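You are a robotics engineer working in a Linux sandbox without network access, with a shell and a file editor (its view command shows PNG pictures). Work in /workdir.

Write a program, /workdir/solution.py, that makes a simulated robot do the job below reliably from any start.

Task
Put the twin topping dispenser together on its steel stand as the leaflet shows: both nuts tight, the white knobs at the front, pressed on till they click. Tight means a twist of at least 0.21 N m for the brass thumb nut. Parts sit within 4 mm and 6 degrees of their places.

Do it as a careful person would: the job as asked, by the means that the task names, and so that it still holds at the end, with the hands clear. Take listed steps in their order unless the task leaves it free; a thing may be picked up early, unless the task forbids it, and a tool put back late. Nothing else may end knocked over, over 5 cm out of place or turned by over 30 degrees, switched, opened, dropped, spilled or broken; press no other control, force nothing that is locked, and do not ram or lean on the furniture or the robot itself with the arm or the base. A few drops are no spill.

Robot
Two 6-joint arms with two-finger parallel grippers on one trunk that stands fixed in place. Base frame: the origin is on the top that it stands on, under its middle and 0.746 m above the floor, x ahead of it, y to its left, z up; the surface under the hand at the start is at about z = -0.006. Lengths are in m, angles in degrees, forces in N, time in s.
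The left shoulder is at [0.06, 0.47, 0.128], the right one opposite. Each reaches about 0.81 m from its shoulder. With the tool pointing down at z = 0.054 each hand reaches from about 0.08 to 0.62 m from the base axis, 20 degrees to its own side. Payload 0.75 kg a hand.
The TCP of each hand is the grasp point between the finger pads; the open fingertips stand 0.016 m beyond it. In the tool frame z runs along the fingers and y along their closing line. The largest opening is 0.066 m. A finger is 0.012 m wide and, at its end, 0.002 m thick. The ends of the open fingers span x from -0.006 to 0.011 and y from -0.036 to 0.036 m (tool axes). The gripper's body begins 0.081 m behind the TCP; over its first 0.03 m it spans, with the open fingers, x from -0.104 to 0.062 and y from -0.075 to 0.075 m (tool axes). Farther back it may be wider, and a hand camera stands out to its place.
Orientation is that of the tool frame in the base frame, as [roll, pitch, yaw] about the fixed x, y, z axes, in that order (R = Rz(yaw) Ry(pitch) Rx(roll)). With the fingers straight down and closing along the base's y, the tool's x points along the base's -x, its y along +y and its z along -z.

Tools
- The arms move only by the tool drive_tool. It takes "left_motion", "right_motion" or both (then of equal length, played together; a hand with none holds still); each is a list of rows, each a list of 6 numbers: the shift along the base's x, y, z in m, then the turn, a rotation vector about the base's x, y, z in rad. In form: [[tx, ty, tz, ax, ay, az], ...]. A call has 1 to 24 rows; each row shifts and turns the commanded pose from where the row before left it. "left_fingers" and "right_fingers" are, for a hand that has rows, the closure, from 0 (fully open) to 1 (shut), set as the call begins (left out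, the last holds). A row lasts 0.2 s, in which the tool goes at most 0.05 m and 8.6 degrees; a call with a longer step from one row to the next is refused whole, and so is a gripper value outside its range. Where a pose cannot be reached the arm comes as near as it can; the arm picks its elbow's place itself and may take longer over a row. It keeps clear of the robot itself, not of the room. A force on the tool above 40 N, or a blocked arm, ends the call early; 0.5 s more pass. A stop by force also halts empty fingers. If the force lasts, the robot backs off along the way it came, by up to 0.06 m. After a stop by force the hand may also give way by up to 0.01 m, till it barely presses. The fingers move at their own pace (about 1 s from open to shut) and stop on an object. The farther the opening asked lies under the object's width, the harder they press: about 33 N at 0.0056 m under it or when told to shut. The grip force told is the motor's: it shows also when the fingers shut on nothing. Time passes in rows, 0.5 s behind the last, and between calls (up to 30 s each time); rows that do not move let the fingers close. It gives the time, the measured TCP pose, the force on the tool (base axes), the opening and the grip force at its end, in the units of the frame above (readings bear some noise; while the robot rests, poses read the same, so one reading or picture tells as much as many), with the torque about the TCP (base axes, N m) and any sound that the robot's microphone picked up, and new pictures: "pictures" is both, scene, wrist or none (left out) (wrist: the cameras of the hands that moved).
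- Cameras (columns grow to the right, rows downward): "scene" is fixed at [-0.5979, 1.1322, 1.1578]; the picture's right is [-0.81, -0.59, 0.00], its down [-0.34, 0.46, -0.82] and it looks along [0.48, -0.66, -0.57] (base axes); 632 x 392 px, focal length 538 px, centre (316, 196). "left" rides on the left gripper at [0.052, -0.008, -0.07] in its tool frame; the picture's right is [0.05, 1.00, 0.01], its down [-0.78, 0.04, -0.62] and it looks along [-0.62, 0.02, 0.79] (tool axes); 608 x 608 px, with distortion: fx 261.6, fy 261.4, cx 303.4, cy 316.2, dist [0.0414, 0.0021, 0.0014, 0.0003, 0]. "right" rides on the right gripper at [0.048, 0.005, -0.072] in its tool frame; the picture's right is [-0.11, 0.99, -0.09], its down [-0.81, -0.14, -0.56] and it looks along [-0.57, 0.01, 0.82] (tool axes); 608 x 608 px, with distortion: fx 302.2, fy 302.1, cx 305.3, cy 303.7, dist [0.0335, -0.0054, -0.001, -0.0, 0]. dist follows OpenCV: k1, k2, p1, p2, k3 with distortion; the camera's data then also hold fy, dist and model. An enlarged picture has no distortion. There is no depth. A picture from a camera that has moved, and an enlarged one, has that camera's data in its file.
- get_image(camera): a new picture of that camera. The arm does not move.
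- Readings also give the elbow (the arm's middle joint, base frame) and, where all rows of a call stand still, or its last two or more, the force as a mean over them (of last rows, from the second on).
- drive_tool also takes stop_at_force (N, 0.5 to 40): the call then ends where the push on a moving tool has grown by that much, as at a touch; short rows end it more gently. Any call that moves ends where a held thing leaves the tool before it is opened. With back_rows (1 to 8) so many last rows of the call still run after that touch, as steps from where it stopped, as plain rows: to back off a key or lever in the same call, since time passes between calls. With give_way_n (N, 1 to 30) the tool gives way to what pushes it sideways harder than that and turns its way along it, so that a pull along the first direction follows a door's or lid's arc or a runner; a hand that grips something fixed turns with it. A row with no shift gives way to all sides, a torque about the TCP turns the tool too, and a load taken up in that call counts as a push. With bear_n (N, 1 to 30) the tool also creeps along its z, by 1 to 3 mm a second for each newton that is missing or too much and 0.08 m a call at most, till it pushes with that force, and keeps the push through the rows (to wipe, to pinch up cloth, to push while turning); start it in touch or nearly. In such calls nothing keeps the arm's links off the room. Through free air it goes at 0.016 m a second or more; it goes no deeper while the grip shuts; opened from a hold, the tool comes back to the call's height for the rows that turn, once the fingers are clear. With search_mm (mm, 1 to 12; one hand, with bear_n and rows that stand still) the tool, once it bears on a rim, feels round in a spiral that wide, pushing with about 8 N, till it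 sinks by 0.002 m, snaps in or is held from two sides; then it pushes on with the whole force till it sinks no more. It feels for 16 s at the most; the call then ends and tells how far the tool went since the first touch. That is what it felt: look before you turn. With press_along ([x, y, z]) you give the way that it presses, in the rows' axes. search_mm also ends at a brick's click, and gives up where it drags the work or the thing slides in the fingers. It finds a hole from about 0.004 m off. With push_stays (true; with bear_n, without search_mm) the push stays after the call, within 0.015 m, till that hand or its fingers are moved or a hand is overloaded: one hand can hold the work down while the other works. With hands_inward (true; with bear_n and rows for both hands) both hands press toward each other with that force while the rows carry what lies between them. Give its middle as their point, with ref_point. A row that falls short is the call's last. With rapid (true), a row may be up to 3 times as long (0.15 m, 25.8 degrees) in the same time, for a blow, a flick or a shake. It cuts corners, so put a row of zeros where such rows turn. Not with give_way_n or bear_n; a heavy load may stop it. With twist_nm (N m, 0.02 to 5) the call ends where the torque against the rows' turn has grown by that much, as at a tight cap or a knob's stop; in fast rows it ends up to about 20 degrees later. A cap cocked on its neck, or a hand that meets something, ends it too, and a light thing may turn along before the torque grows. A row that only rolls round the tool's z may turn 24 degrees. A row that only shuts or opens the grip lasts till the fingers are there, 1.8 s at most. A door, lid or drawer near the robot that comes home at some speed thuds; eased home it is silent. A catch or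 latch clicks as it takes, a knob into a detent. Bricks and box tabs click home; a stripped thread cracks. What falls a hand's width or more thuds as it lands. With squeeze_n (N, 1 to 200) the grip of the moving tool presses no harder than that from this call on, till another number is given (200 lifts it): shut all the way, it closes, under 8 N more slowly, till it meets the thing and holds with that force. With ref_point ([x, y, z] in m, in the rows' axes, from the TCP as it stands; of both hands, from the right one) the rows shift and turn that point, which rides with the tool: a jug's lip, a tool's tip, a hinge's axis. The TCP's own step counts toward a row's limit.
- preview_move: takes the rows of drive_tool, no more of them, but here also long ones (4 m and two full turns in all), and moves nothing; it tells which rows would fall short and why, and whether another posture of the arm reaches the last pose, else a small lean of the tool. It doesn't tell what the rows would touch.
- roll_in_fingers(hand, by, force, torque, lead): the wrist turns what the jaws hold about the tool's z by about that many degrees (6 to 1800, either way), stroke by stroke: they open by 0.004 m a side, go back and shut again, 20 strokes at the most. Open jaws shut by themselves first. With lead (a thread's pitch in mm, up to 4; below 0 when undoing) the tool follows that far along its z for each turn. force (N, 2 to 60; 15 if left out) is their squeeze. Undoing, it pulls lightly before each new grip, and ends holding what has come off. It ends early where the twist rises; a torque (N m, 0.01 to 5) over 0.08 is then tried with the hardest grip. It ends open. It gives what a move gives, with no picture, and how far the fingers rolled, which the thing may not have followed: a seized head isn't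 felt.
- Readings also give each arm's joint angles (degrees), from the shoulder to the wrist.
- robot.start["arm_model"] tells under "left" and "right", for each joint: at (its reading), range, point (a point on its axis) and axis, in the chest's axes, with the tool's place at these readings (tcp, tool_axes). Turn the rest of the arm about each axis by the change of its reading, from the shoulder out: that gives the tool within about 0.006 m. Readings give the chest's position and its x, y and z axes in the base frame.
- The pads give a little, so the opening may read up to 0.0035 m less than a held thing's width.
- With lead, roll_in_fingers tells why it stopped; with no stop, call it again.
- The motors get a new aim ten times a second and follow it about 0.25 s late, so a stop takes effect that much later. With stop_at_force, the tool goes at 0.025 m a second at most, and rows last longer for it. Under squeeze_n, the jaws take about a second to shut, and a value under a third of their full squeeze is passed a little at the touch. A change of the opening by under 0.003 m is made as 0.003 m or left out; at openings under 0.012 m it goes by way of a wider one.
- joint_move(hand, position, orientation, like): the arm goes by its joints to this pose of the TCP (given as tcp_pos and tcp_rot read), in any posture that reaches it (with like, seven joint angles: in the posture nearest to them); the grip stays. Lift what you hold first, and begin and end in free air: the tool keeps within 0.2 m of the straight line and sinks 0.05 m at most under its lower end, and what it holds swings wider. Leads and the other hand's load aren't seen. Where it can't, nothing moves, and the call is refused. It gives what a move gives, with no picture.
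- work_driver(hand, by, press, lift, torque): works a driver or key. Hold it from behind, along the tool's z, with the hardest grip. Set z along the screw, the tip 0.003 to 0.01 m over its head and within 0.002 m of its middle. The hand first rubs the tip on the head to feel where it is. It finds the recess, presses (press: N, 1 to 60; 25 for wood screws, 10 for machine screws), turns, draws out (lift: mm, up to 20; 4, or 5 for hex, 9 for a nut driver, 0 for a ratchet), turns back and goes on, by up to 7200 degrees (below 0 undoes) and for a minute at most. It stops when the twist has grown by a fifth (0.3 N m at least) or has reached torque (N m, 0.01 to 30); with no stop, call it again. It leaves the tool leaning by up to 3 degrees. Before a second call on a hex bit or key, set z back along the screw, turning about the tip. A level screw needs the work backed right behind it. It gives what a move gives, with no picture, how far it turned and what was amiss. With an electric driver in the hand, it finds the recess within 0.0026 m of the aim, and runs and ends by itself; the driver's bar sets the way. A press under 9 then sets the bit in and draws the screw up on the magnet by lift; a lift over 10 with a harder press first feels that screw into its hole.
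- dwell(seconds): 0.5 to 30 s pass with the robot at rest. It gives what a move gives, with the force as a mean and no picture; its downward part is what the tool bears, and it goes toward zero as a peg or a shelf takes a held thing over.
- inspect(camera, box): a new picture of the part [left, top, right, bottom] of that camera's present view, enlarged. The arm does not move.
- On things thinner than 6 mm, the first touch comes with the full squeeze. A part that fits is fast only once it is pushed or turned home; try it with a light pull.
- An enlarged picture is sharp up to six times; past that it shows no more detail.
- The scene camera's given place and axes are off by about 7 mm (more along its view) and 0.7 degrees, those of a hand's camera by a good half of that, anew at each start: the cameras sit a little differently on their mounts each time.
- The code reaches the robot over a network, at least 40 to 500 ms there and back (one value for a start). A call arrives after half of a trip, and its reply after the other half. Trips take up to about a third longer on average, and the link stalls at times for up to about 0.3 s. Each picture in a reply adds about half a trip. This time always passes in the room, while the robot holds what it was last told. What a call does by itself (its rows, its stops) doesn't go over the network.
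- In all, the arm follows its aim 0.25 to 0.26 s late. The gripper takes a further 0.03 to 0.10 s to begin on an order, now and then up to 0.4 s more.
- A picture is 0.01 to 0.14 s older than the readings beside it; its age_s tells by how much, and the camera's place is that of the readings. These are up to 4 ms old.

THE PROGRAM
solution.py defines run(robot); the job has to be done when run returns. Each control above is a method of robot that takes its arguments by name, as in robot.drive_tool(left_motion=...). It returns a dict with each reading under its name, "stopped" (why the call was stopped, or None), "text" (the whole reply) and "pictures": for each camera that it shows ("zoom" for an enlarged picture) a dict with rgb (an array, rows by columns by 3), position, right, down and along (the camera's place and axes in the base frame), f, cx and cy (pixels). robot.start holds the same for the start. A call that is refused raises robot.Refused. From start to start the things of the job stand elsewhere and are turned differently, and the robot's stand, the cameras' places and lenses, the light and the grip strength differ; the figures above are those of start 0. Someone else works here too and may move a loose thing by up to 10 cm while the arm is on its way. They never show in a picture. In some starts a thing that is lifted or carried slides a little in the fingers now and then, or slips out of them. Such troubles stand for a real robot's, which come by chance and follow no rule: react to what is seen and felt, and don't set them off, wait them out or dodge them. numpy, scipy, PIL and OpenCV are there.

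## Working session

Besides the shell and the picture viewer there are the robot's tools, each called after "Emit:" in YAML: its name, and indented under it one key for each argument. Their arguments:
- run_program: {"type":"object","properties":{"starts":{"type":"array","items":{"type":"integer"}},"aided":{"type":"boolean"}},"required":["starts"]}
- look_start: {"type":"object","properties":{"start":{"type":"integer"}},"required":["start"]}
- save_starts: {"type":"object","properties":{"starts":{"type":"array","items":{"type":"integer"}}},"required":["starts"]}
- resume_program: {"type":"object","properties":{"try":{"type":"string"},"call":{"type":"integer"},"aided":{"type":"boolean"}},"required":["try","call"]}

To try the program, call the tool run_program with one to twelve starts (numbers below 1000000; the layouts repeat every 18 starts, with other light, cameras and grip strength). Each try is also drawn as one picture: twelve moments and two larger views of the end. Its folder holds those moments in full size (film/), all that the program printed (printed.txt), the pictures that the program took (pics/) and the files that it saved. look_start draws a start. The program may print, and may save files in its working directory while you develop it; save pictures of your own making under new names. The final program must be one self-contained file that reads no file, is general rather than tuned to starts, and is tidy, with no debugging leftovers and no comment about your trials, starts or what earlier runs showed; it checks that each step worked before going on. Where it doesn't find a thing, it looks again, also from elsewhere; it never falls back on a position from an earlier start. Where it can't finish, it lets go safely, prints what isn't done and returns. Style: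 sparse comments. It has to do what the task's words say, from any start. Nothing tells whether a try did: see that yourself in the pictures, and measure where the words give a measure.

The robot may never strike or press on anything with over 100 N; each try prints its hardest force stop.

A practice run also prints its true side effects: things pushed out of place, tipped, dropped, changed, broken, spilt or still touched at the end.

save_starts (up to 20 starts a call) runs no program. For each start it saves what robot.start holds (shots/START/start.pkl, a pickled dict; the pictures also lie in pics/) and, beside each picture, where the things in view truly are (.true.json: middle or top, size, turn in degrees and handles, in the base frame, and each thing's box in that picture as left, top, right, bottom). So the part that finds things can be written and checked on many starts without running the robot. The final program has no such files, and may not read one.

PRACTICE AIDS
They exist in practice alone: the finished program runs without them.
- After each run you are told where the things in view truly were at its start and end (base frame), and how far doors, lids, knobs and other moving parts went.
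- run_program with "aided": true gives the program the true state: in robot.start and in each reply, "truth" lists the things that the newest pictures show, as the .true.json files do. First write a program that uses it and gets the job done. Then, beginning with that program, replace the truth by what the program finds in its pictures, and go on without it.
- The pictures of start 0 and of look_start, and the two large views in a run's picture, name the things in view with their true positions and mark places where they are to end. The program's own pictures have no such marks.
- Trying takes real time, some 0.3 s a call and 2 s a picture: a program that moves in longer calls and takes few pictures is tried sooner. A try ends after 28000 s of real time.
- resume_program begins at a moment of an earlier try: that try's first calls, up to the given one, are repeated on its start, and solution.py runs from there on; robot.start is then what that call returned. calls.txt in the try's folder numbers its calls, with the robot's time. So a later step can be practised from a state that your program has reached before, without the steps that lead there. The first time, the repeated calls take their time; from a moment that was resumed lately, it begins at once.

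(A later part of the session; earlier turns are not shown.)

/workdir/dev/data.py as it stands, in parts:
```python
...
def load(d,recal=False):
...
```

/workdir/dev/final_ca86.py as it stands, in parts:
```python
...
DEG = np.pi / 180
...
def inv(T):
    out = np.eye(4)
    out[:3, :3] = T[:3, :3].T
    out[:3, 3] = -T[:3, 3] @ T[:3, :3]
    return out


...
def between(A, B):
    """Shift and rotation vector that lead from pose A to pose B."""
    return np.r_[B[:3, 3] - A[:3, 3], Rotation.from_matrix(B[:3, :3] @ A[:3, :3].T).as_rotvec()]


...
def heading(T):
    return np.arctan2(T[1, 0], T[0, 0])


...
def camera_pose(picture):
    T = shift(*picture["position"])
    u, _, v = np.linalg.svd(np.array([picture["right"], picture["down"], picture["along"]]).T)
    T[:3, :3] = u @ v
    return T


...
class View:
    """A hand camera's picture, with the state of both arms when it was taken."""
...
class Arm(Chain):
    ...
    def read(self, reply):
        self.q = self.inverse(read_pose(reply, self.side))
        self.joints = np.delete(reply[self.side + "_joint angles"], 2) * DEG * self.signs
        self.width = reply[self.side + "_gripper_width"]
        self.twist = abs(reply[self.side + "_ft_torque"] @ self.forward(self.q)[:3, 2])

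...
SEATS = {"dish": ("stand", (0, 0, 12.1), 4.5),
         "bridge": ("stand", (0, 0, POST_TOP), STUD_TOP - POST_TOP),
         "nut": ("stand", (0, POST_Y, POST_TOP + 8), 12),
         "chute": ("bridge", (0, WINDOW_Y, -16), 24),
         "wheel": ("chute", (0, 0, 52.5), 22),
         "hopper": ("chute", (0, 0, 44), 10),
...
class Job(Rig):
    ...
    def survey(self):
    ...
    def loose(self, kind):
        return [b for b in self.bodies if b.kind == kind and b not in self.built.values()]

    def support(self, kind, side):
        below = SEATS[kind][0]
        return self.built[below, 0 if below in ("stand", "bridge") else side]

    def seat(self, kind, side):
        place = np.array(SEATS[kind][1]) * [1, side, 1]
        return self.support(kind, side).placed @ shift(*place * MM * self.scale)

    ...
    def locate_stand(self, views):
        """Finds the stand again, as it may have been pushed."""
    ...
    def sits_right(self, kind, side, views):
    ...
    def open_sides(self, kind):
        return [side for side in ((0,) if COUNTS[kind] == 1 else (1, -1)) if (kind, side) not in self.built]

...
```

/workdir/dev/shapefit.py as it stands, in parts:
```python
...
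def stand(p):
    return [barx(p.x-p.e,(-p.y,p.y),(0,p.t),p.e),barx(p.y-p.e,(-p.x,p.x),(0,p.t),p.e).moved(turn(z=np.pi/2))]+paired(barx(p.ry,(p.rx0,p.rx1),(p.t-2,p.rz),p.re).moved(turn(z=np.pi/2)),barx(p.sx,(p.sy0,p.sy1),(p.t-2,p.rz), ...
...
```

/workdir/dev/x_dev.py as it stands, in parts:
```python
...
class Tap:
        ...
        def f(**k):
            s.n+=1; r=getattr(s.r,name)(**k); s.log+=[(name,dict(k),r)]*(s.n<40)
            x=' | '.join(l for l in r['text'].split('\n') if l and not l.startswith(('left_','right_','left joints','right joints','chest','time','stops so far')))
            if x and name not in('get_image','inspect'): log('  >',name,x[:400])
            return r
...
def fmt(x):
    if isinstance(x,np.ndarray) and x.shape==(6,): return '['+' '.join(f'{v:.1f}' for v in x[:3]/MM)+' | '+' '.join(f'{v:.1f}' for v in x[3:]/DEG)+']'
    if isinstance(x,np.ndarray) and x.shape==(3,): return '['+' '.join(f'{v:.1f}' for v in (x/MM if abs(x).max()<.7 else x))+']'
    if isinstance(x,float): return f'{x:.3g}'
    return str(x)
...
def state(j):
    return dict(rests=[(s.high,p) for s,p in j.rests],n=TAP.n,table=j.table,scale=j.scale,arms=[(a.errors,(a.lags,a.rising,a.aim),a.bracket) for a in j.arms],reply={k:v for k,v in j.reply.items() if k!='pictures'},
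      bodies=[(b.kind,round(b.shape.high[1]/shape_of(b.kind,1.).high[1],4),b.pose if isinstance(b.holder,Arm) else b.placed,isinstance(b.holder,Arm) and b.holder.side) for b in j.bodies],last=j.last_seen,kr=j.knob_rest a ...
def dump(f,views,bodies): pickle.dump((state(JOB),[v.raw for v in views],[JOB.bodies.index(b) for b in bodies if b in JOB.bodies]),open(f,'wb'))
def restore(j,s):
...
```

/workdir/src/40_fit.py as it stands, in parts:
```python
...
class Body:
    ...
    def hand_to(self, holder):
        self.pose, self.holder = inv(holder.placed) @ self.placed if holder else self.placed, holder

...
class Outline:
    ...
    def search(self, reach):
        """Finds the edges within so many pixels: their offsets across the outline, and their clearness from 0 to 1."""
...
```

```bash
cd /workdir/dev && cat > rebuild.py <<'E'
import sys,re,json; sys.path.insert(0,'/workdir/dev')
from offline import *
core.show=lambda *a,**k:None
class Run:
    def __init__(s,name):
        s.d='/workdir/runs/'+name; s.st=pickle.load(open(f'/workdir/shots/{name.split("start")[1]}/start.pkl','rb'))
        s.P=dict((int(re.search(r'(\d+)_',f.split('/')[-1])[1]),f) for f in glob.glob(s.d+'/pics/*.json'))
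        core.TAP=NS(n=0); s.j=j=core.JOB=Job(NS(start=s.st)); s.A={a.side:a for a in j.arms}
        if os.path.exists(s.d+'/survey.pkl'): restore(j,pickle.load(open(s.d+'/survey.pkl','rb'))); return
        N=sorted(s.P)[1:23]; V=sum((s.pair(l,r) for l,r in zip(N[::2],N[1::2])),[])
        it=iter(V); j.park=j.drive=lambda *a,**k:None; j.view=lambda a:next(it); j.survey()
        pickle.dump(state(j),open(s.d+'/survey.pkl','wb')); pickle.dump(s.st,open(s.d+'/start.pkl','wb'))
    def pic(s,n):
        p=json.load(open(s.P[n])); p['rgb']=cv2.imread(s.P[n][:-4]+'png')[...,::-1]; return p
    def pair(s,l,r,w=(.066,.066)):
        ps=dict(left=s.pic(l),right=s.pic(r)); R={}
        for (k,a),x in zip(s.A.items(),w):
            T=camera_pose(ps[k])@inv(a.bracket)
            R[k+'_tcp_pos']=T[:3,3]; R[k+'_tcp_rot']=Rotation.from_matrix(T[:3,:3]).as_euler('xyz',degrees=True); R[k+'_gripper_width']=x
        return [View(ps[k],s.A[k],s.j.arms,R) for k in ps]
    def build(s,kinds):
        j=s.j
        for k in kinds:
            for side in j.open_sides(k):
                b=j.loose(k)[0]; b.pose=j.seat(k,side); b.hand_to(j.support(k,side)); j.built[k,side]=b
E
cat > t_165.py <<'E'
from rebuild import *
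r=Run('083_start165'); j=r.j; r.build(list(SEATS)[:-1]); S=j.stand.pose; w=(.044,.066)
print(S[:3,3]*1e3,heading(S)/DEG)
for side,(a,b,c,d) in ((-1,(869,870,872,871)),(1,(925,926,928,927))):
    j.locate_stand(r.pair(a,b,w)); print(' stand',fmt(between(S,j.stand.pose)))
    print(j.sits_right('knob',side,r.pair(c,d,w)[::-1]),fmt(between(S,j.stand.pose)))
j.locate_stand(r.pair(929,930,w))
V=r.pair(928,927,w)[::-1]+[r.pair(928,n,w)[1] for n in (933,937,940)]
print(j.sits_right('knob',1,V),fmt(between(S,j.stand.pose)))
V=r.pair(942,941,w)[::-1]
print(j.sits_right('hopper',1,V),fmt(between(S,j.stand.pose)))
j.locate_stand(r.pair(943,944,w))
V+=[r.pair(942,n,w)[1] for n in (947,952,956)]
print(j.sits_right('hopper',1,V),fmt(between(S,j.stand.pose)))
E
timeout 570 python3 t_165.py; grep -n "def best_fitting" -B32 -A24 ../src/45_find.py; grep -n "^SURE\|SURE," ../src/*.py; sed -n 108,188p ../src/40_fit.py
```

```text
0 agreeing 2395
0 1.07 -0.00206 [('stand', 0.65), ('bridge', 0.57), ('leaflet', 0.6), ('dish', 0.61), ('wheel', 0.64), ('wheel', 0.63), ('nut', 0.67), ('nut', 0.66), ('knob', 0.56), ('knob', 0.53), ('lid', 0.62), ('lid', 0.57), ('chute', 0.65), ('chute', 0.57), ('hopper', 0.59), ('hopper', 0.59)]
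[386.64  22.91  -1.58] -3.668309099582543
0 stand [-4.6 0.2 0.2 | -0.0 0.0 0.5] 0.476 0.497
 stand [0.0 0.0 0.0 | 0.0 0.0 0.0]
0 seated [-0.1 0.6 -0.5 | 0.0 -0.0 -0.5] 0.758
True [0.6 -0.9 -0.0 | 0.0 0.0 0.3]
0 stand [-6.0 0.8 1.0 | 0.0 0.0 -0.5] 0.582 0.407
 stand [-5.4 -0.1 1.0 | 0.0 0.0 -0.3]
0 seated [5.7 0.5 -0.1 | -0.0 0.5 -0.1] 0.71
False [-5.0 -0.7 1.0 | 0.0 0.0 -0.7]
0 stand [-0.5 0.5 0.4 | 0.0 0.0 0.5] 0.603 0.468
0 seated [5.9 0.9 -2.0 | -0.0 0.6 0.3] 0.642
False [-4.4 -0.7 1.3 | 0.0 0.0 -1.0]
0 seated [6.0 0.3 -1.7 | 0.1 0.2 0.3] 0.715
False [-4.5 -0.9 1.3 | 0.0 0.0 -1.3]
0 stand [-1.1 0.6 0.0 | 0.0 0.0 0.8] 0.55 0.406
0 refit [0.42, 0.44]
0 seated [4.7 -1.7 1.4 | 2.7 -2.4 -1.5] 0.461
False [-4.5 -0.5 1.4 | 0.0 0.0 -1.5]
93-        clearness = strength / (cv2.dilate(strength, np.ones((5, 5))) + 2 * view.grain + 4)
94-        view.field = blur(unit(doubled) * clearness[..., None], 1.0)
95-    return view.field
96-
97-
98-def slide(body, views, reach):
99-    """Shifts a body over the table to where its outline best meets the edges, and tells how well."""
100-    steps = np.arange(-reach, reach + MM, 2 * MM)
101-    shifts = np.stack(np.meshgrid(steps, steps), -1).reshape(-1, 2).astype(np.float32)
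102-    total, count = np.zeros(len(shifts)), 10
103-    for view in views:
104-        outline = Outline(view, body, gap=6)
105-        if outline:
106-            points = outline.points()[:, None]
107-            motion = (view.project(points + np.eye(3)[:2] * MM) - view.project(points)).astype(np.float32) / MM
108-            x, y = outline.across.T
109-            field = sample(edge_field(view), outline.pixels[:, None].astype(np.float32) + shifts @ motion)
110-            total += np.einsum("psk,kp->s", field, np.float32([x * x - y * y, 2 * x * y]))
111-            count += len(outline)
112-    body.pose = shift(*shifts[total.argmax()]) @ body.pose
113-    return total.max() / count
114-
115-
116-def headings_to_try(kind, shape, lie, guess):
117-    if kind in ("stand", "bridge", "dish"):
118-        return guess + np.arange(-5, 6) * DEG
119-    if abs(lie[2, :3] @ ROUND_ABOUT.get(kind, (0, 0, 0))) > 0.99:
120-        return [0]
121-    whole = np.pi if abs(lie[2, 2]) > 0.99 and kind != "wheel" else 2 * np.pi
122-    return np.arange(0, whole, 5 * MM / norm(apply(lie, shape.corners)[:, :2]).max())
123-
124-
125:def best_fitting(trials, views, others, reach, rough_views=4):
126-    """The one of these roughly placed bodies that the views bear out best."""
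127-    def fitted(body):
128-        if views and not body.agreement:
129-            fit({body: LYING}, views, others, 2 * MM, 0.5 * MM)
130-            body.agreement = agreement(body, views, others)
131-        return body.agreement
132-
133-    def beside(body, x=0, y=0, angle=0):
134-        return Body(body.kind, body.shape, stepped(body.pose, np.r_[x, y, level - body.pose[2, 3], 0, 0, angle]))
135-
136-    level = trials[0].pose[2, 3]
137-    best = max(sorted(trials, key=lambda body: -slide(body, views[:rough_views], reach))[:4], key=fitted)
138-    turned = [beside(best, angle=arc * MM / best.shape.radius) for arc in range(-2, 3)]
139-    best = max(best, max(turned, key=lambda body: slide(body, views, 0.012)), key=fitted)
140-    if FAINT < best.agreement < CLEAR:
141-        steps = [7 * MM * direction(heading(best.pose) + quarter * np.pi / 2, 0)[:2] for quarter in range(4)]
142-        best = max(best, *(beside(best, *step) for step in steps), key=fitted)
143-    return best
144-
145-
146-def overlaps(body, other):
147-    return (norm(body.middle - other.middle) < 0.025
148-            or gap_between((body.shape, body.placed), (other.shape, other.placed), MM) < -3 * MM)
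149-
../src/45_find.py:16:FAINT, SURE, CLEAR = 0.24, 0.36, 0.46
../src/70_job.py:451:        if found.agreement > max(SURE, agreement(stand, views, others) + 0.1):
ADRIFT = np.repeat([3 * MM, 3 * DEG], 3)
LYING = np.array([20 * MM, 20 * MM, 0.7 * MM, 0.05 * DEG, 0.05 * DEG, 20 * DEG])


def fit(spreads, views, others=(), start=3 * MM, end=0.3 * MM, steady=True):
    """Moves bodies till their outlines lie on the pictures' edges.

    Each body is tied to its present pose by its spread, given in the base frame. Unless the views are steady they are
    corrected as well, which makes the bodies' poses exact relative to each other.
    """
    bodies = list(spreads)
    stations = {}
    for view in views:
        stations.setdefault(view.joints[view.arm].round(3).tobytes(), []).append(view)
    stiffness = np.concatenate(list(spreads.values()) + [VIEW_SPREAD * (1e-3 if steady else 1)] * len(stations)) ** -2
    state = np.zeros(len(stiffness))
    for tolerance in np.geomspace(start, end, int(np.log2(start / end) * 1.3) + 2):
        outlines = []
        for (j, station), body in itertools.product(enumerate(stations.values(), len(bodies)), bodies):
            stack = [b for b in body.stack() if b in spreads]
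            columns = np.concatenate([6 * i + np.arange(6) for i in [j, *map(bodies.index, stack)]])
            for outline in filter(None, (Outline(view, body, others) for view in station)):
                width = np.clip(tolerance / outline.pixel_size, 0.8, 16)
                outlines.append((outline.search(int(3 * width) + 2), width, stack, columns))
        for _ in range(4):
            normal, pull = np.diag(stiffness), -stiffness * state
            for outline, width, stack, columns in outlines:
                view, points, slope = outline.view, outline.points(), outline.gradients()
                miss, weight = outline.misses(width)
                pivots = [view.eye] + [b.pose_in(view)[:3, 3] for b in stack]
                effect = np.hstack([np.c_[slope, np.cross(points - pivot, slope)] for pivot in pivots])
                effect[:, :6] *= -1
                weighted = effect.T * weight / (1.5 * width) ** 2
                normal[np.ix_(columns, columns)] += weighted @ effect
                pull[columns] += weighted @ miss
            steps = np.linalg.solve(normal, pull)
            state += steps
            steps = steps.reshape(-1, 6)
            for body, step in zip(bodies, steps):
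                pose = body.pose_in(views[-1])
                axis = pose[:3, :3] @ ROUND_ABOUT.get(body.kind, (0, 0, 0))
                step[3:] -= axis * (axis @ step[3:])
                body.pose = inv(body.frame(views[-1])) @ stepped(pose, step)
            for station, step in zip(stations.values(), steps[len(bodies):]):
                for view in station:
                    view.pose = stepped(view.pose, step)


def agreement(body, views, others=(), tolerance=0.6 * MM):
    """How much of a body's outline lies on edges of the pictures, from 0 to 1."""
    weights = [np.zeros(15)]
    for outline in filter(None, (Outline(view, body, others) for view in views)):
        width = np.clip(tolerance / outline.pixel_size, 0.9, 4)
        weights.append(outline.search(int(3 * width)).misses(width)[1])
    return np.concatenate(weights).mean()


def refit(body, guesses, views, others, good=0.52):
    """Fits a body from one guess of its pose after the other, till it fits well. Tells how well the best one does."""
    results = []

    def attempt(guess):
        body.pose = guess
        fit({body: ADRIFT}, views, others, 3.5 * MM, 0.5 * MM)
        results.append((agreement(body, views, others, 0.8 * MM), body.pose))
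        return max(results, key=lambda result: result[0])

    for guess in guesses:
        score, body.pose = attempt(guess)
        if score > good:
            break
    # most of the dish's outline fits as well when it is shifted lengthwise
    for guess in [body.pose @ shift(y=y * MM) for y in (-7, 7) if body.kind == "dish"]:
        score, body.pose = attempt(guess)
    log("refit", [round(r[0], 2) for r in results]) if len(results) > 1 else None
    return score


def best_views(body, views, others, count):
    shown = np.array([len(Outline(view, body, others)) for view in views])
    return [views[i] for i in np.argsort(-shown)[:count] if shown[i] > 0.25 * shown.max()]
```

```bash
cd /workdir && md5sum solution.py dev/final_ca86.py && wc -l solution.py && python3 -c "import ast;ast.parse(open('solution.py').read());print('ok')" && grep -n "open(\|truth\|pickle\|imwrite\|\.save(" solution.py | head; sed -n 430,470p src/70_job.py
```

```text
ca86d372d0049e16ce5c7e7ab5df4602  solution.py
ca86d372d0049e16ce5c7e7ab5df4602  dev/final_ca86.py
2270 solution.py
ok
2163:    def way_to_the_open(self, body, crowded):
2171:            for arm, grip, pose in [] if mover in self.moved_aside else self.way_to_the_open(mover, body):
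        seat, clicks, gripped = inv(self.stand.pose) @ pose, self.clicks, knob.pose
        for helped in (False, True, True):
            self.slide_on(knob, side, arm, self.stand.pose @ seat)
            if self.clicks == clicks:
                self.press_home(knob, side, arm, helped)
            if self.clicks > clicks:
                return
            self.move(arm, shift(*0.035 * self.way_out("knob")) @ arm.tool, 0.1, touching=True)
            self.locate_stand([self.view(a) for a in self.arms])
            self.look_at_held(arm)
            if apart(knob.pose, gripped)[0] > 7 * MM:
                raise Failed("a knob has slid in the fingers")
        raise Failed("a knob does not click")

    def locate_stand(self, views):
        """Finds the stand again, as it may have been pushed."""
        stand = self.stand
        trials = [Body("stand", stand.shape, stand.pose @ turn(z=angle * DEG)) for angle in range(-9, 10)]
        others = [b for b in self.bodies if b is not stand]
        found = best_fitting(trials, views, others, 0.03)
        log("stand", between(stand.pose, found.pose), found.agreement, agreement(stand, views, others))
        if found.agreement > max(SURE, agreement(stand, views, others) + 0.1):
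            stand.pose = found.pose
        show("stand", views, [stand])
        self.level_built()

    def level_built(self):
        """What is built lies flat, and within the play of its seats, once no hand bears on it."""
        for (kind, side), body in self.built.items():
            if body.holder and kind != "knob":
                seat, play = inv(body.holder.placed) @ self.seat(kind, side), np.array([1 + (kind == "wheel"), 1, 1]) * MM
                roll = np.arctan2(body.pose[2, 1], body.pose[2, 2]) * (kind == "wheel")
                body.pose = (seat @ shift(*np.clip((body.pose - seat)[:3, 3], -play, play))
                             @ turn(z=np.clip(heading(body.pose), -DEG, DEG)) @ turn(x=roll))

    def sits_right(self, kind, side, views):
        body, released = self.built[kind, side], self.built[kind, side].pose
        self.level_built()
        seat = inv(body.holder.placed) @ self.seat(kind, side)
        rolls = range(0, 60, 12) if kind == "wheel" else [0]
        refit(body, [seat @ turn(x=roll * DEG) for roll in rolls] + [released], views, self.bodies, 0.6)
```

```bash
cd /workdir && sed -n 1,430p src/70_job.py
```

```text
# ---------------------------------------------------------------- the job

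# hand poses of the first look round: x, y to the arm's own side, z, then inward turn, pitch and roll in degrees
SURVEY = [(0.31, 0.48, 0.22, -10, -25, 10), (0.39, 0.44, 0.2, 40, 5, 0), (0.32, 0.41, 0.28, 90, -25, -10),
          (0.23, 0.38, 0.28, 130, -25, -5), (0.4, 0.18, 0.28, 140, -20, -15), (0.34, 0.11, 0.2, 75, 25, 0),
          (0.33, 0.29, 0.28, 50, -15, -20), (0.25, 0.15, 0.2, 30, 0, 10), (0.39, 0.14, 0.28, -50, -20, 15),
          (0.17, 0.21, 0.28, -10, -15, 5), (0.19, 0.2, 0.28, 20, -20, 10)]
SEARCHED = [(0.15, 0.25), (0.45, 0.35), (0.2, 0), (0.5, 0), (0.15, -0.25), (0.4, -0.35)]
# what each part sits on, its place in that one's frame and how deep it goes in, in mm
SEATS = {"dish": ("stand", (0, 0, 12.1), 4.5),
         "bridge": ("stand", (0, 0, POST_TOP), STUD_TOP - POST_TOP),
         "nut": ("stand", (0, POST_Y, POST_TOP + 8), 12),
         "chute": ("bridge", (0, WINDOW_Y, -16), 24),
         "wheel": ("chute", (0, 0, 52.5), 22),
         "hopper": ("chute", (0, 0, 44), 10),
         "knob": ("wheel", (-44, 0, 0), 15),
         "lid": ("hopper", (0, 0, 117), 8)}
SIDE_NAMES = {0: "", 1: "left ", -1: "right "}
UNSEEN = 0.33
FASTENED = ("nut", "knob")
SEATED = np.array([0.4 * MM, 0.4 * MM, 0.2 * MM, 0.1 * DEG, 0.1 * DEG, 0.4 * DEG])
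STANDING = np.array([MM, MM, 0.05 * MM, 0.01 * DEG, 0.01 * DEG, 0.5 * DEG])
THREAD, LEAD = 8.5 * MM, 1.5 * MM / (2 * np.pi)
STROKE = 158 * DEG
RUNNING_TWIST, TIGHT = 0.12, 0.32
FULL_SQUEEZE = 200
# how far the waist may be aimed ahead for a lasting push; a harder one is cut short by the robot
STEADY_LEAD = 7 * DEG


def slid_poses(body):
    """How a held part may have slid, turned or sunk between the fingers."""
    up, skew = body.holder.tool[2, :3], body.holder.grip.skew
    squarings = [turn(*share * skew * up) for share in (1, 0.7, 0.35) if skew]
    slides = [shift(x * MM, 0, z * MM) @ turn(y=angle * DEG) for angle in (0, -14, 14, -30, 30)
              for x, z in ((0, 0), (0, 7), (-7, 3), (7, 3))]
    sinks = [shift(*-depth * MM * up) for depth in (13, 19, 25)]
    return [change @ body.pose for change in squarings + slides + sinks]


class Job(Rig):
    def __init__(self, robot):
        super().__init__(robot)
        self.stand, self.lenses, self.built = None, {}, {}
        self.last_seen, self.missed, self.moved_aside, self.faults = {}, collections.Counter(), set(), []

    def survey(self):
        for arm in sorted(self.arms, key=lambda a: -abs(a.tool[1, 3])):
            self.park(arm)
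        views = []
        for pose in SURVEY:
            self.drive({arm: [arm.posture(*pose)] for arm in self.arms}, opening=OPENING)
            views += [self.view(arm) for arm in self.arms]
        self.lenses = {view.arm: view for view in views}
        self.table = calibrate(views, self.arms)
        colours = top_colours(views, self.table)
        self.scale = rough_scale(self.table, colours, views)
        self.bodies += find(self, "stand", 1, colours, views)
        if not self.bodies and not self.search("stand"):
            raise Failed("the stand is nowhere to be seen")
        self.stand = self.built["stand", 0] = self.bodies[0]
        for kind, count in COUNTS.items():
            self.bodies += find(self, kind, count, colours, views, tumbled=kind == "nut")
            if kind == "bridge":
                self.refine_scale(views)
                self.bodies += find_leaflet(self.table, colours, views, self.stand)
        self.rests = [(Shape([box(*b.shape.high / MM + 18)]), b.pose) for b in self.bodies if b.kind in ("bridge", "knob")]
        self.knob_rest = find_rest(self.loose("knob"), self.table, views, self.bodies)
        log(self.scale, self.table, [(b.kind, round(b.agreement, 2)) for b in self.bodies])

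    def refine_scale(self, views):
        for _ in range(4):
            self.scale = round(self.scale * growth(self.bodies, views, self.bodies), 4)
            for body in self.bodies:
                body.shape = shape_of(body.kind, self.scale)
                fit({body: LYING}, best_views(body, views, self.bodies, 9), self.bodies, 1.5 * MM, 0.5 * MM)

    def look_around(self, point, distance=0.36):
        """Views of the table around a point, from several sides."""
        views = []
        for arm in sorted(self.arms, key=lambda a: norm(a.shoulder - point)):
            options = list(sights(self, arm, point, distance, (45, 60, 75)))
            chosen = []
            for _ in range(min(len(options), 4 - len(views))):
                chosen.append(max(options, key=lambda o: o[0][2] * np.prod([norm(o[0] - c[0]) for c in chosen])))
                self.park(self.other(arm))
                self.travel(arm, chosen[-1][1], opening=OPENING)
                views.append(self.view(arm))
        return views

    def search(self, kind):
        """Looks for a missing part where it was last, then all over the table. Tells whether it was found."""
        last = self.last_seen.get(kind, (0.3, 0))
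        for place in [last] + sorted(SEARCHED, key=lambda place: norm(np.subtract(place, last))):
            views = self.look_around(np.r_[place, self.table])
            found = views and find(self, kind, 1, top_colours(views, self.table), views, tumbled=True)
            if found:
                views += self.look_around(found[0].middle, 0.28)
                found = find(self, kind, 1, top_colours(views, self.table), views, tumbled=True)
            log("search", len(views), [(b.pose[:3, 3], b.pose[2, :3], b.agreement) for b in found])
            show("search", views, found)
            if found:
                self.bodies += found
                return True
        return False

    def faces_as_thought(self, knob):
        """Looks at one end of a loose knob and corrects which way round it is taken to lie."""
        point, axis = knob.pose[:3, 3], knob.pose[:3, 0]
        blockers = self.fixtures + [(b.shape, b.placed) for b in self.bodies if b is not knob]
        options = [(abs(sight @ axis) - norm(arm.shoulder - point) / 2, arm, q) for arm in self.arms for distance in (0.25, 0.34)
                   for sight, q in sights(self, arm, point, distance, (35, 45, 55, 65))
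                   if not hidden(point + distance * sight, point[None], blockers)[0]]
        if not options:
            return True
        _, arm, q = max(options, key=lambda option: option[0])
        self.park(self.other(arm))
        self.travel(arm, q, opening=OPENING)
        view = self.close_view(arm, self.lenses[arm], point, 0.07)
        self.confirm(knob, view)
        if bored_end(knob, view) > 0:
            return True
        knob.pose = knob.pose @ turn(z=np.pi)
        return False

    def confirm(self, body, view):
        before = body.pose
        fit({body: LYING}, [view], self.bodies)
        log("look", between(before, body.pose), agreement(body, [view], self.bodies))
        show("look", [view], [body])
        if agreement(body, [view], self.bodies) < min(0.4, 0.75 * body.agreement):
            raise Lost(body, "has been moved")

    def loose(self, kind):
        return [b for b in self.bodies if b.kind == kind and b not in self.built.values()]

    def support(self, kind, side):
        below = SEATS[kind][0]
        return self.built[below, 0 if below in ("stand", "bridge") else side]

    def seat(self, kind, side):
        place = np.array(SEATS[kind][1]) * [1, side, 1]
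        return self.support(kind, side).placed @ shift(*place * MM * self.scale)

    def way_out(self, kind):
        """The direction in which a part leaves its seat."""
        return -self.stand.pose[:3, 0] if kind == "knob" else UP

    def plan(self, body, side):
        seats = [self.seat(body.kind, side) @ T for T in same_poses(body.kind)]
        return transfers(self, body, seats, shift(*self.way_out(body.kind) * (SEATS[body.kind][2] * MM * self.scale + 0.022)))

    def close_on(self, body, arm, grip):
        """Goes in on a body from just before it and grips it."""
        self.move(arm, body.placed @ grip.backed(0.006), opening=grip.opening(12 * MM))
        self.reach(arm, body.placed @ grip.backed(0.006), 3 * MM)
        self.move(arm, shift(z=MM) @ body.placed @ grip.pose, 0.2)
        self.reach(arm, body.placed @ grip.pose)
        self.set_fingers(arm, 0, squeeze_n=FULL_SQUEEZE)
        log("width", arm.width, grip.width, between(body.placed @ grip.pose, arm.tool))
        if not -4 * MM < arm.width - grip.width < 4 * MM + grip.slack:
            self.back_off(arm, grip, 12 * MM)
            return False
        return True

    def back_off(self, arm, grip, play=7 * MM):
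        self.set_fingers(arm, grip.opening(play))
        self.move(arm, arm.tool @ shift(z=-grip.depth - 0.025))

    def look_at_held(self, arm):
        body, views = arm.held, [self.view(arm)]
        before = body.placed
        fit({body: ADRIFT / 2}, views, self.bodies, 3 * MM, 0.4 * MM)
        seen, nearest = agreement(body, views, self.bodies), body.pose
        if seen < 0.4 and refit(body, slid_poses(body), views, self.bodies, 0.6) < 0.5:
            body.pose = nearest
            if arm.width < 4 * MM and seen < 0.2:
                raise Lost(arm.let_go(), "is not in the fingers")
        log("held", between(before, body.placed), agreement(body, views, self.bodies))
        show("held", views, [body])

    def pick(self, body, arm, grip):
        self.park(self.other(arm))
        self.travel(arm, arm.readings(body.pose @ grip.backed(0.03)), opening=OPENING)
        self.confirm(body, self.view(arm))
        self.setbacks.append(body.pose @ grip.pose)
        if not self.close_on(body, arm, grip):
            raise Lost(body, "was not gripped")
        self.setbacks.pop()
        freed = levered(self, body)
        arm.take(body, grip)
        if freed is not None:
            self.lever_out(arm, freed)
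        else:
            self.move(arm, shift(z=0.035) @ arm.tool if body.placed[2, 3] > 0.07 else lifted(arm.tool), 0.3)
        self.look_at_held(arm)

    def lever_out(self, arm, freed):
        """Levers a knob out from between the rails, and makes sure that its rest stays behind."""
        start, rest = arm.tool, self.knob_rest
        self.move(arm, freed @ inv(arm.held.pose), 0.2, touching=True)
        self.move(arm, shift(z=0.03) @ arm.tool, 0.15)
        beside = [shift(*across * rest.pose[:2, 1], 0.045) @ start for across in (-0.012, 0.012)]
        self.move(arm, max(beside, key=lambda tool: self.clearance(arm, arm.readings(tool))), 0.3)
        views = [self.view(arm)]
        left, taken = (best_fitting([Body("rest", rest.shape, T @ rest.pose @ turn(z=angle * DEG)) for angle in range(-9, 10, 3)],
                                    views, self.bodies, 0.012) for T in (np.eye(4), arm.tool @ inv(start)))
        log("rest", left.agreement, taken.agreement, between(rest.pose, left.pose))
        show("rest", views, [left, taken])
        if taken.agreement > max(left.agreement + 0.04, UNSEEN):
            self.move(arm, start, 0.1, touching=True)
            arm.let_go()
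            self.back_off(arm, arm.grip)
            raise Failed("a knob sticks in its rest")
        for knob in self.loose("knob"):
            if not knob.holder and apart(knob.pose, rest.pose)[0] < 0.055 and left.agreement > UNSEEN:
                knob.pose = left.pose @ inv(rest.pose) @ knob.pose
        rest.pose = left.pose if left.agreement > UNSEEN else rest.pose

    def put_down(self, arm, pose):
        body = arm.held
        self.travel(arm, arm.readings(lifted(pose @ arm.grip.pose)))
        self.look_at_held(arm)
        pose = stepped(pose, between(pose, body.placed) * np.eye(6)[5])
        self.move(arm, shift(z=8 * MM) @ pose @ inv(body.pose), 0.2)
        self.move(arm, shift(z=-MM) @ pose @ inv(body.pose), 0.08, touching=True)
        arm.let_go()
        body.pose = shift(*(body.pose - pose)[:2, 3]) @ pose
        self.back_off(arm, arm.grip)

    def free_hands(self):
        """Draws both hands back from the work and lays aside what they hold."""
        for arm in sorted(self.arms, key=lambda a: bool(a.held)):
            close = self.clearance(arm, arm.q) < 0.01
            if close and not arm.held:
                self.set_fingers(arm, arm.width + 0.01)
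                self.move(arm, arm.tool @ shift(z=-0.045), 0.2, touching=True)
            if close and arm.held:
                away = self.way_out(arm.held.kind) if arm.tool[2, 3] > 0.1 else UP
                self.move(arm, shift(*0.04 * away) @ arm.tool, 0.1, touching=True)
            if arm.held:
                self.park(self.other(arm))
                self.put_down(arm, resting_pose(self, arm))

    def built_spreads(self):
        return {b: SEATED if b.holder else STANDING for b in self.built.values()}

    def watch(self, watcher, stations, spots, radius):
        """Close views of the spots from each of these joint angles."""
        views = []
        for q in stations:
            if np.abs(q - watcher.q).max() > 3 * DEG:
                self.travel(watcher, q, opening=OPENING)
            views += [self.close_view(watcher, self.lenses[watcher], spot, radius) for spot in spots]
        return views

    def measure(self, arm, spots, radius, stations):
        """Finds how the thing in an arm's hand stands to the dispenser, with the other arm looking on."""
        body, views = arm.held, self.watch(self.other(arm), stations, spots, radius) + [self.view(arm)]
        before = body.placed, (support := min((b for (k, _), b in self.built.items() if k == SEATS[body.kind][0]), key=lambda b: norm(b.middle - body.middle))).placed
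        if refit(body, slid_poses(body), views, self.bodies) < UNSEEN:
            show("unseen", views, [body, support])
            raise Failed(f"a {body.kind} has shifted in the fingers")
        fit({**self.built_spreads(), body: ADRIFT}, views, self.bodies, 1.5 * MM, 0.25 * MM, steady=False)
        log("measure", between(before[0], body.placed), between(before[1], support.placed), [round(agreement(b, [v], self.bodies), 2) for b in (body, support) for v in views])
        show("measure", views, [body, support])

    def lower_in(self, body, side, arm, pose):
        """Lines a part up over its seat and lets it down; a nut only as far as the thread."""
        kind, support = body.kind, self.support(body.kind, side)
        short = THREAD * self.scale * (kind == "nut")
        entry = SEATS[kind][2] * MM * self.scale - short
        seat = inv(support.placed) @ shift(z=short) @ pose
        self.travel(arm, arm.readings(shift(z=short + entry + 0.022) @ pose @ inv(body.pose)))
        self.move(arm, shift(z=short + entry + 0.012) @ pose @ inv(body.pose))
        ends = {"dish": (-0.07, 0.07), "bridge": (-0.11, 0.11)}.get(kind, (0,))
        spots = apply(support.placed @ seat, [(0, y, 0) for y in ends]) + UP * entry
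        stations = viewpoints(self, self.other(arm), [body, support], spots, 0.065)
        corners = np.array(rectangle(*np.minimum(body.shape.high[:2], [0.025, 0.125]), 0))
        radius, reached = norm(corners[0, :2]), entry - 1.5 * MM
        for attempt in range(20):
            self.measure(arm, spots, 0.05 if kind == "nut" else 0.07, stations[-1:] if attempt % 4 else stations)
            heights = (apply(body.placed, corners) - apply(support.placed @ seat, corners))[:, 2]
            log("at", between(support.placed @ seat, body.placed), heights.min() / MM, heights.max() / MM)
            home = heights.mean() < (1.8 if short else 1.2) * MM and heights.max() < 2.6 * MM
            if home or reached < heights.max() < min(0.58 * entry, 6 * MM):
                return
            goal = support.placed @ seat @ inv(body.pose)
            if any(self.clearance(arm, arm.readings(goal @ shift(z=-back)), skip=(body, self.other(arm)), pieces=slice(2, 4)) < 0
                   for back in (0, 0.025, 0.05)):
                raise Failed(f"a {kind} has turned in the fingers")
            if heights.max() < reached:
                reached, height = heights.max() - MM, max(heights.mean() - 10 * MM, -1.5 * MM)
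                self.move(arm, shift(z=height) @ goal, 0.06, touching=True)
                self.wiggle(arm, body.placed[:3, 3], 0.8 * MM)
                continue
            reached = entry - 1.5 * MM
            if attempt:
                self.move(arm, shift(z=entry + 10 * MM - heights.min()) @ arm.tool, 0.15, touching=True)
            for z in (6.5, 3.5):
                self.move(arm, shift(z=entry + z * MM) @ goal, 0.1)
            self.trim(arm, shift(z=entry + 3 * MM) @ goal, body.pose[:3, 3], radius)
            self.dip(arm, shift(z=entry - 5 * MM) @ goal, body.pose[:3, 3], radius)
            if not short:
                self.wiggle(arm, body.placed[:3, 3], 1.6 * MM)
        raise Failed(f"a {kind} does not go into its seat")

    def stroke(self, arm, centre, firm, starting):
        """Turns the nut in the fingers on, bit by bit, till it resists or the hand strays.

        Tells whether it resisted, and where its centre was felt to be.
        """
        twist, step = (TIGHT, 3 * DEG) if firm else (RUNNING_TWIST, 7.5 * DEG)
        aims, height, width, stopped = arm.bearing_down(1) if starting else arm.at_ease, arm.tool[2, 3], arm.width, None
        while True:
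            point, beside = arm.tool[:3, 3], apply(inv(arm.tool), centre)[0]
            centre = apply(arm.tool, (beside, 0, 0))
            if stopped or arm.twist > twist:
                return not stopped or "torque" in stopped, centre
            if arm.q[5] > STROKE - 20 * DEG or abs(beside) > 3 * MM or abs(point[2] - height) > 5 * MM or arm.width < width - 2 * MM:
                return False, centre
            angle = min(7 * step, STROKE - arm.q[5])
            swing = apply(arm.tool @ shift(beside) @ turn(z=angle), (-beside, 0, 0)) - point
            aims = np.where(STICKY, aims, arm.at_ease + arm.steering(point) @ swing + angle * np.eye(6)[5])
            stopped = self.play({arm: arm.rows_to(aims, 7)}, twist_nm=twist)

    def run_down(self, arm, centre, raised, width):
        """Runs a nut down its stud, stroke by stroke, till it has twice withstood the full twist."""
        lowest, resisted, withstood = centre[2] + FINGERTIP + 5.5 * MM, False, 0
        for _ in range(30):
            self.set_fingers(arm, width + 0.022)
            self.anchor(arm)
            clear = arm.q + arm.correction(shift(z=max(lowest + 6 * MM - arm.tool[2, 3], 0)) @ arm.tool, (0, 0, 0), 0.02)[0]
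            self.drive({arm: [clear] * 3 + [np.r_[clear[:5], -60 * DEG if resisted else -STROKE]]}, 1, touching=True)
            log("rolled", arm.tool[:3, 3])
            goal = shift(*centre[:2], lowest + 0.8 * max(raised, 0)) @ turn(z=heading(arm.tool @ DOWN)) @ DOWN
            self.dip(arm, shift(z=MM) @ goal, (0, 0, 0.01), 0.02)
            self.reach(arm, goal, 2 * MM)
            firm, roll = resisted, arm.q[5]
            self.set_fingers(arm, 0, squeeze_n=FULL_SQUEEZE if firm else 14)
            if abs(arm.width - width) > 4 * MM:
                raise Failed("the fingers miss a nut")
            resisted, centre = self.stroke(arm, centre, firm, raised > 0.8 * THREAD)
            log("stroke", firm, resisted, raised / MM, centre, arm.q[5] / DEG, arm.width)
            raised, withstood = raised - LEAD * (arm.q[5] - roll), (withstood + 1) * (firm and resisted)
            if withstood == 2:
                return
        raise Failed("a nut turns on and on")

    def screw_on(self, nut, side, arm):
        """Tightens the nut that has been set on a stud, beginning anew after a mishap if it is still there."""
        width, raised = arm.width, THREAD
        arm.let_go()
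        for _ in range(4):
            nut.pose = self.seat("nut", side)
            with contextlib.suppress(Failed):
                return self.run_down(arm, nut.pose[:3, 3], raised, width)
            self.back_off(arm, arm.grip, 0.02)
            views = [self.view(a) for a in self.arms]
            self.locate_stand(views)
            seat = self.seat("nut", side)
            if refit(nut, [seat @ shift(z=z * MM) for z in (9, 6, 3, 0)], views, self.bodies, 1) < UNSEEN:
                raise Lost(nut, "fell off its stud")
            raised = np.clip((nut.pose - seat)[2, 3], 0, THREAD)
            log("anew", raised / MM)
        self.faults.append("a nut does not get tight")

    def slide_on(self, knob, side, arm, pose):
        """Lines a knob up with its shaft and works it on, with a light hand, up to its catch."""
        wheel, entry = self.support("knob", side), SEATS["knob"][2] * MM * self.scale
        seat = inv(wheel.placed) @ pose
        self.travel(arm, arm.readings(pose @ shift(-entry - 0.022) @ inv(knob.pose)))
        self.move(arm, pose @ shift(-entry - 0.01) @ inv(knob.pose))
        spots = [apply(wheel.placed, (wheel.shape.low[0], 0, 0))]
        stations = viewpoints(self, self.other(arm), [knob, wheel], spots, 0.04)
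        for _ in range(3):
            self.measure(arm, spots, 0.06, stations)
            home = wheel.placed @ seat
            self.settle(arm, home @ shift(-entry - 4 * MM) @ inv(knob.pose), 1.5 * MM)
            for gap in (entry + MM, entry - 4 * MM):
                point = knob.placed[:3, 3]
                self.drive({arm: [arm.q + arm.steering(point) @ (apply(home, (-gap, 0, 0)) - point)]}, 0.06, touching=True)
            for push in (1.5, 1.5, 2, 2, 3, 3):
                self.work_along(arm, knob.placed[:3, 3], home, push)
                log("slide", push, apply(inv(home), knob.placed[:3, 3]))
                if apply(inv(home), knob.placed[:3, 3])[0] > -1.5 * MM:
                    self.work_along(arm, knob.placed[:3, 3], home, 2)
                    break
            self.measure(arm, spots, 0.06, stations[-1:])
            log("on", apply(inv(wheel.holder.placed), knob.placed[:3, 3]) / self.scale)
            if apply(inv(wheel.holder.placed), knob.placed[:3, 3])[0] > (SEATS["knob"][1][0] - 2.5) * MM * self.scale:
                return
            self.move(arm, home @ shift(-entry - 0.01) @ inv(knob.pose), 0.1, touching=True)
        raise Failed("a knob does not go onto its shaft")

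    def hold_down(self, helper, side, pushed):
        """Takes hold of a hopper, if one can be reached clear of the other arm. Tells the grip."""
        for hopper in (self.built["hopper", side], self.built["hopper", -side]):
            if grip := steadying_grip(self, helper, hopper, pushed):
                self.travel(helper, helper.readings(hopper.placed @ grip.backed(0.03)), opening=OPENING)
                return grip if self.close_on(hopper, helper, grip) else None

    def press_home(self, knob, side, arm, helped):
        """Presses a knob ever harder, rocking it so that it cannot bind, till it clicks or the stand gives way."""
        helper, clicks, inward, point = self.other(arm), self.clicks, -self.way_out("knob"), knob.placed[:3, 3]
        loads = {arm: arm.give(point) @ (inward - 0.25 * UP)}
        grip = helped and self.hold_down(helper, side, arm.q + 24 * loads[arm])
        if grip:
            loads[helper] = helper.give(helper.tool[:3, 3]) @ -UP
        pivot = shift(*point) @ turn(z=heading(self.stand.pose))
        rocking = [arm.readings(pivot @ turn(y=w.real) @ turn(z=w.imag) @ inv(pivot) @ arm.tool) - arm.q for w in spiral(3.5 * DEG, 2)]
        at_ease, steady = {a: a.at_ease for a in loads}, STEADY_LEAD / abs(loads[arm][0])
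        for push in (9, 11, 13, 14.5, 16, 17.5, 19, 21, 23, 25, 27):
            aims = {a: at_ease[a] + min(push, steady) * loads[a] for a in loads}
            rows = {a: a.rows_to(aims[a], 5) for a in loads}
            shove = np.clip(push - steady, 0, 10) * loads[arm] * [1, 0, 0, 0, 0, 0]
            rows[arm] += arm.rows_through(aims[arm] + (rocking + [shove] * 3))
            self.play(rows)
            advance = (knob.placed[:3, 3] - point) @ inward
            log("push", push, steady, apply(inv(self.built["chute", side].placed), knob.placed[:3, 3]) / self.scale)
            if self.clicks > clicks or advance > 0.012:
                break
        at_ease[arm] += arm.steering(point) @ inward * max(advance - 5 * MM, 0)
        self.play({a: a.rows_to(at_ease[a], 8) for a in loads})
        if grip:
            self.back_off(helper, grip, 12 * MM)

    def click_on(self, knob, side, arm, pose):
        """Presses a knob onto its shaft: with one hand first, then with the other holding the dispenser down."""
        seat, clicks, gripped = inv(self.stand.pose) @ pose, self.clicks, knob.pose
```

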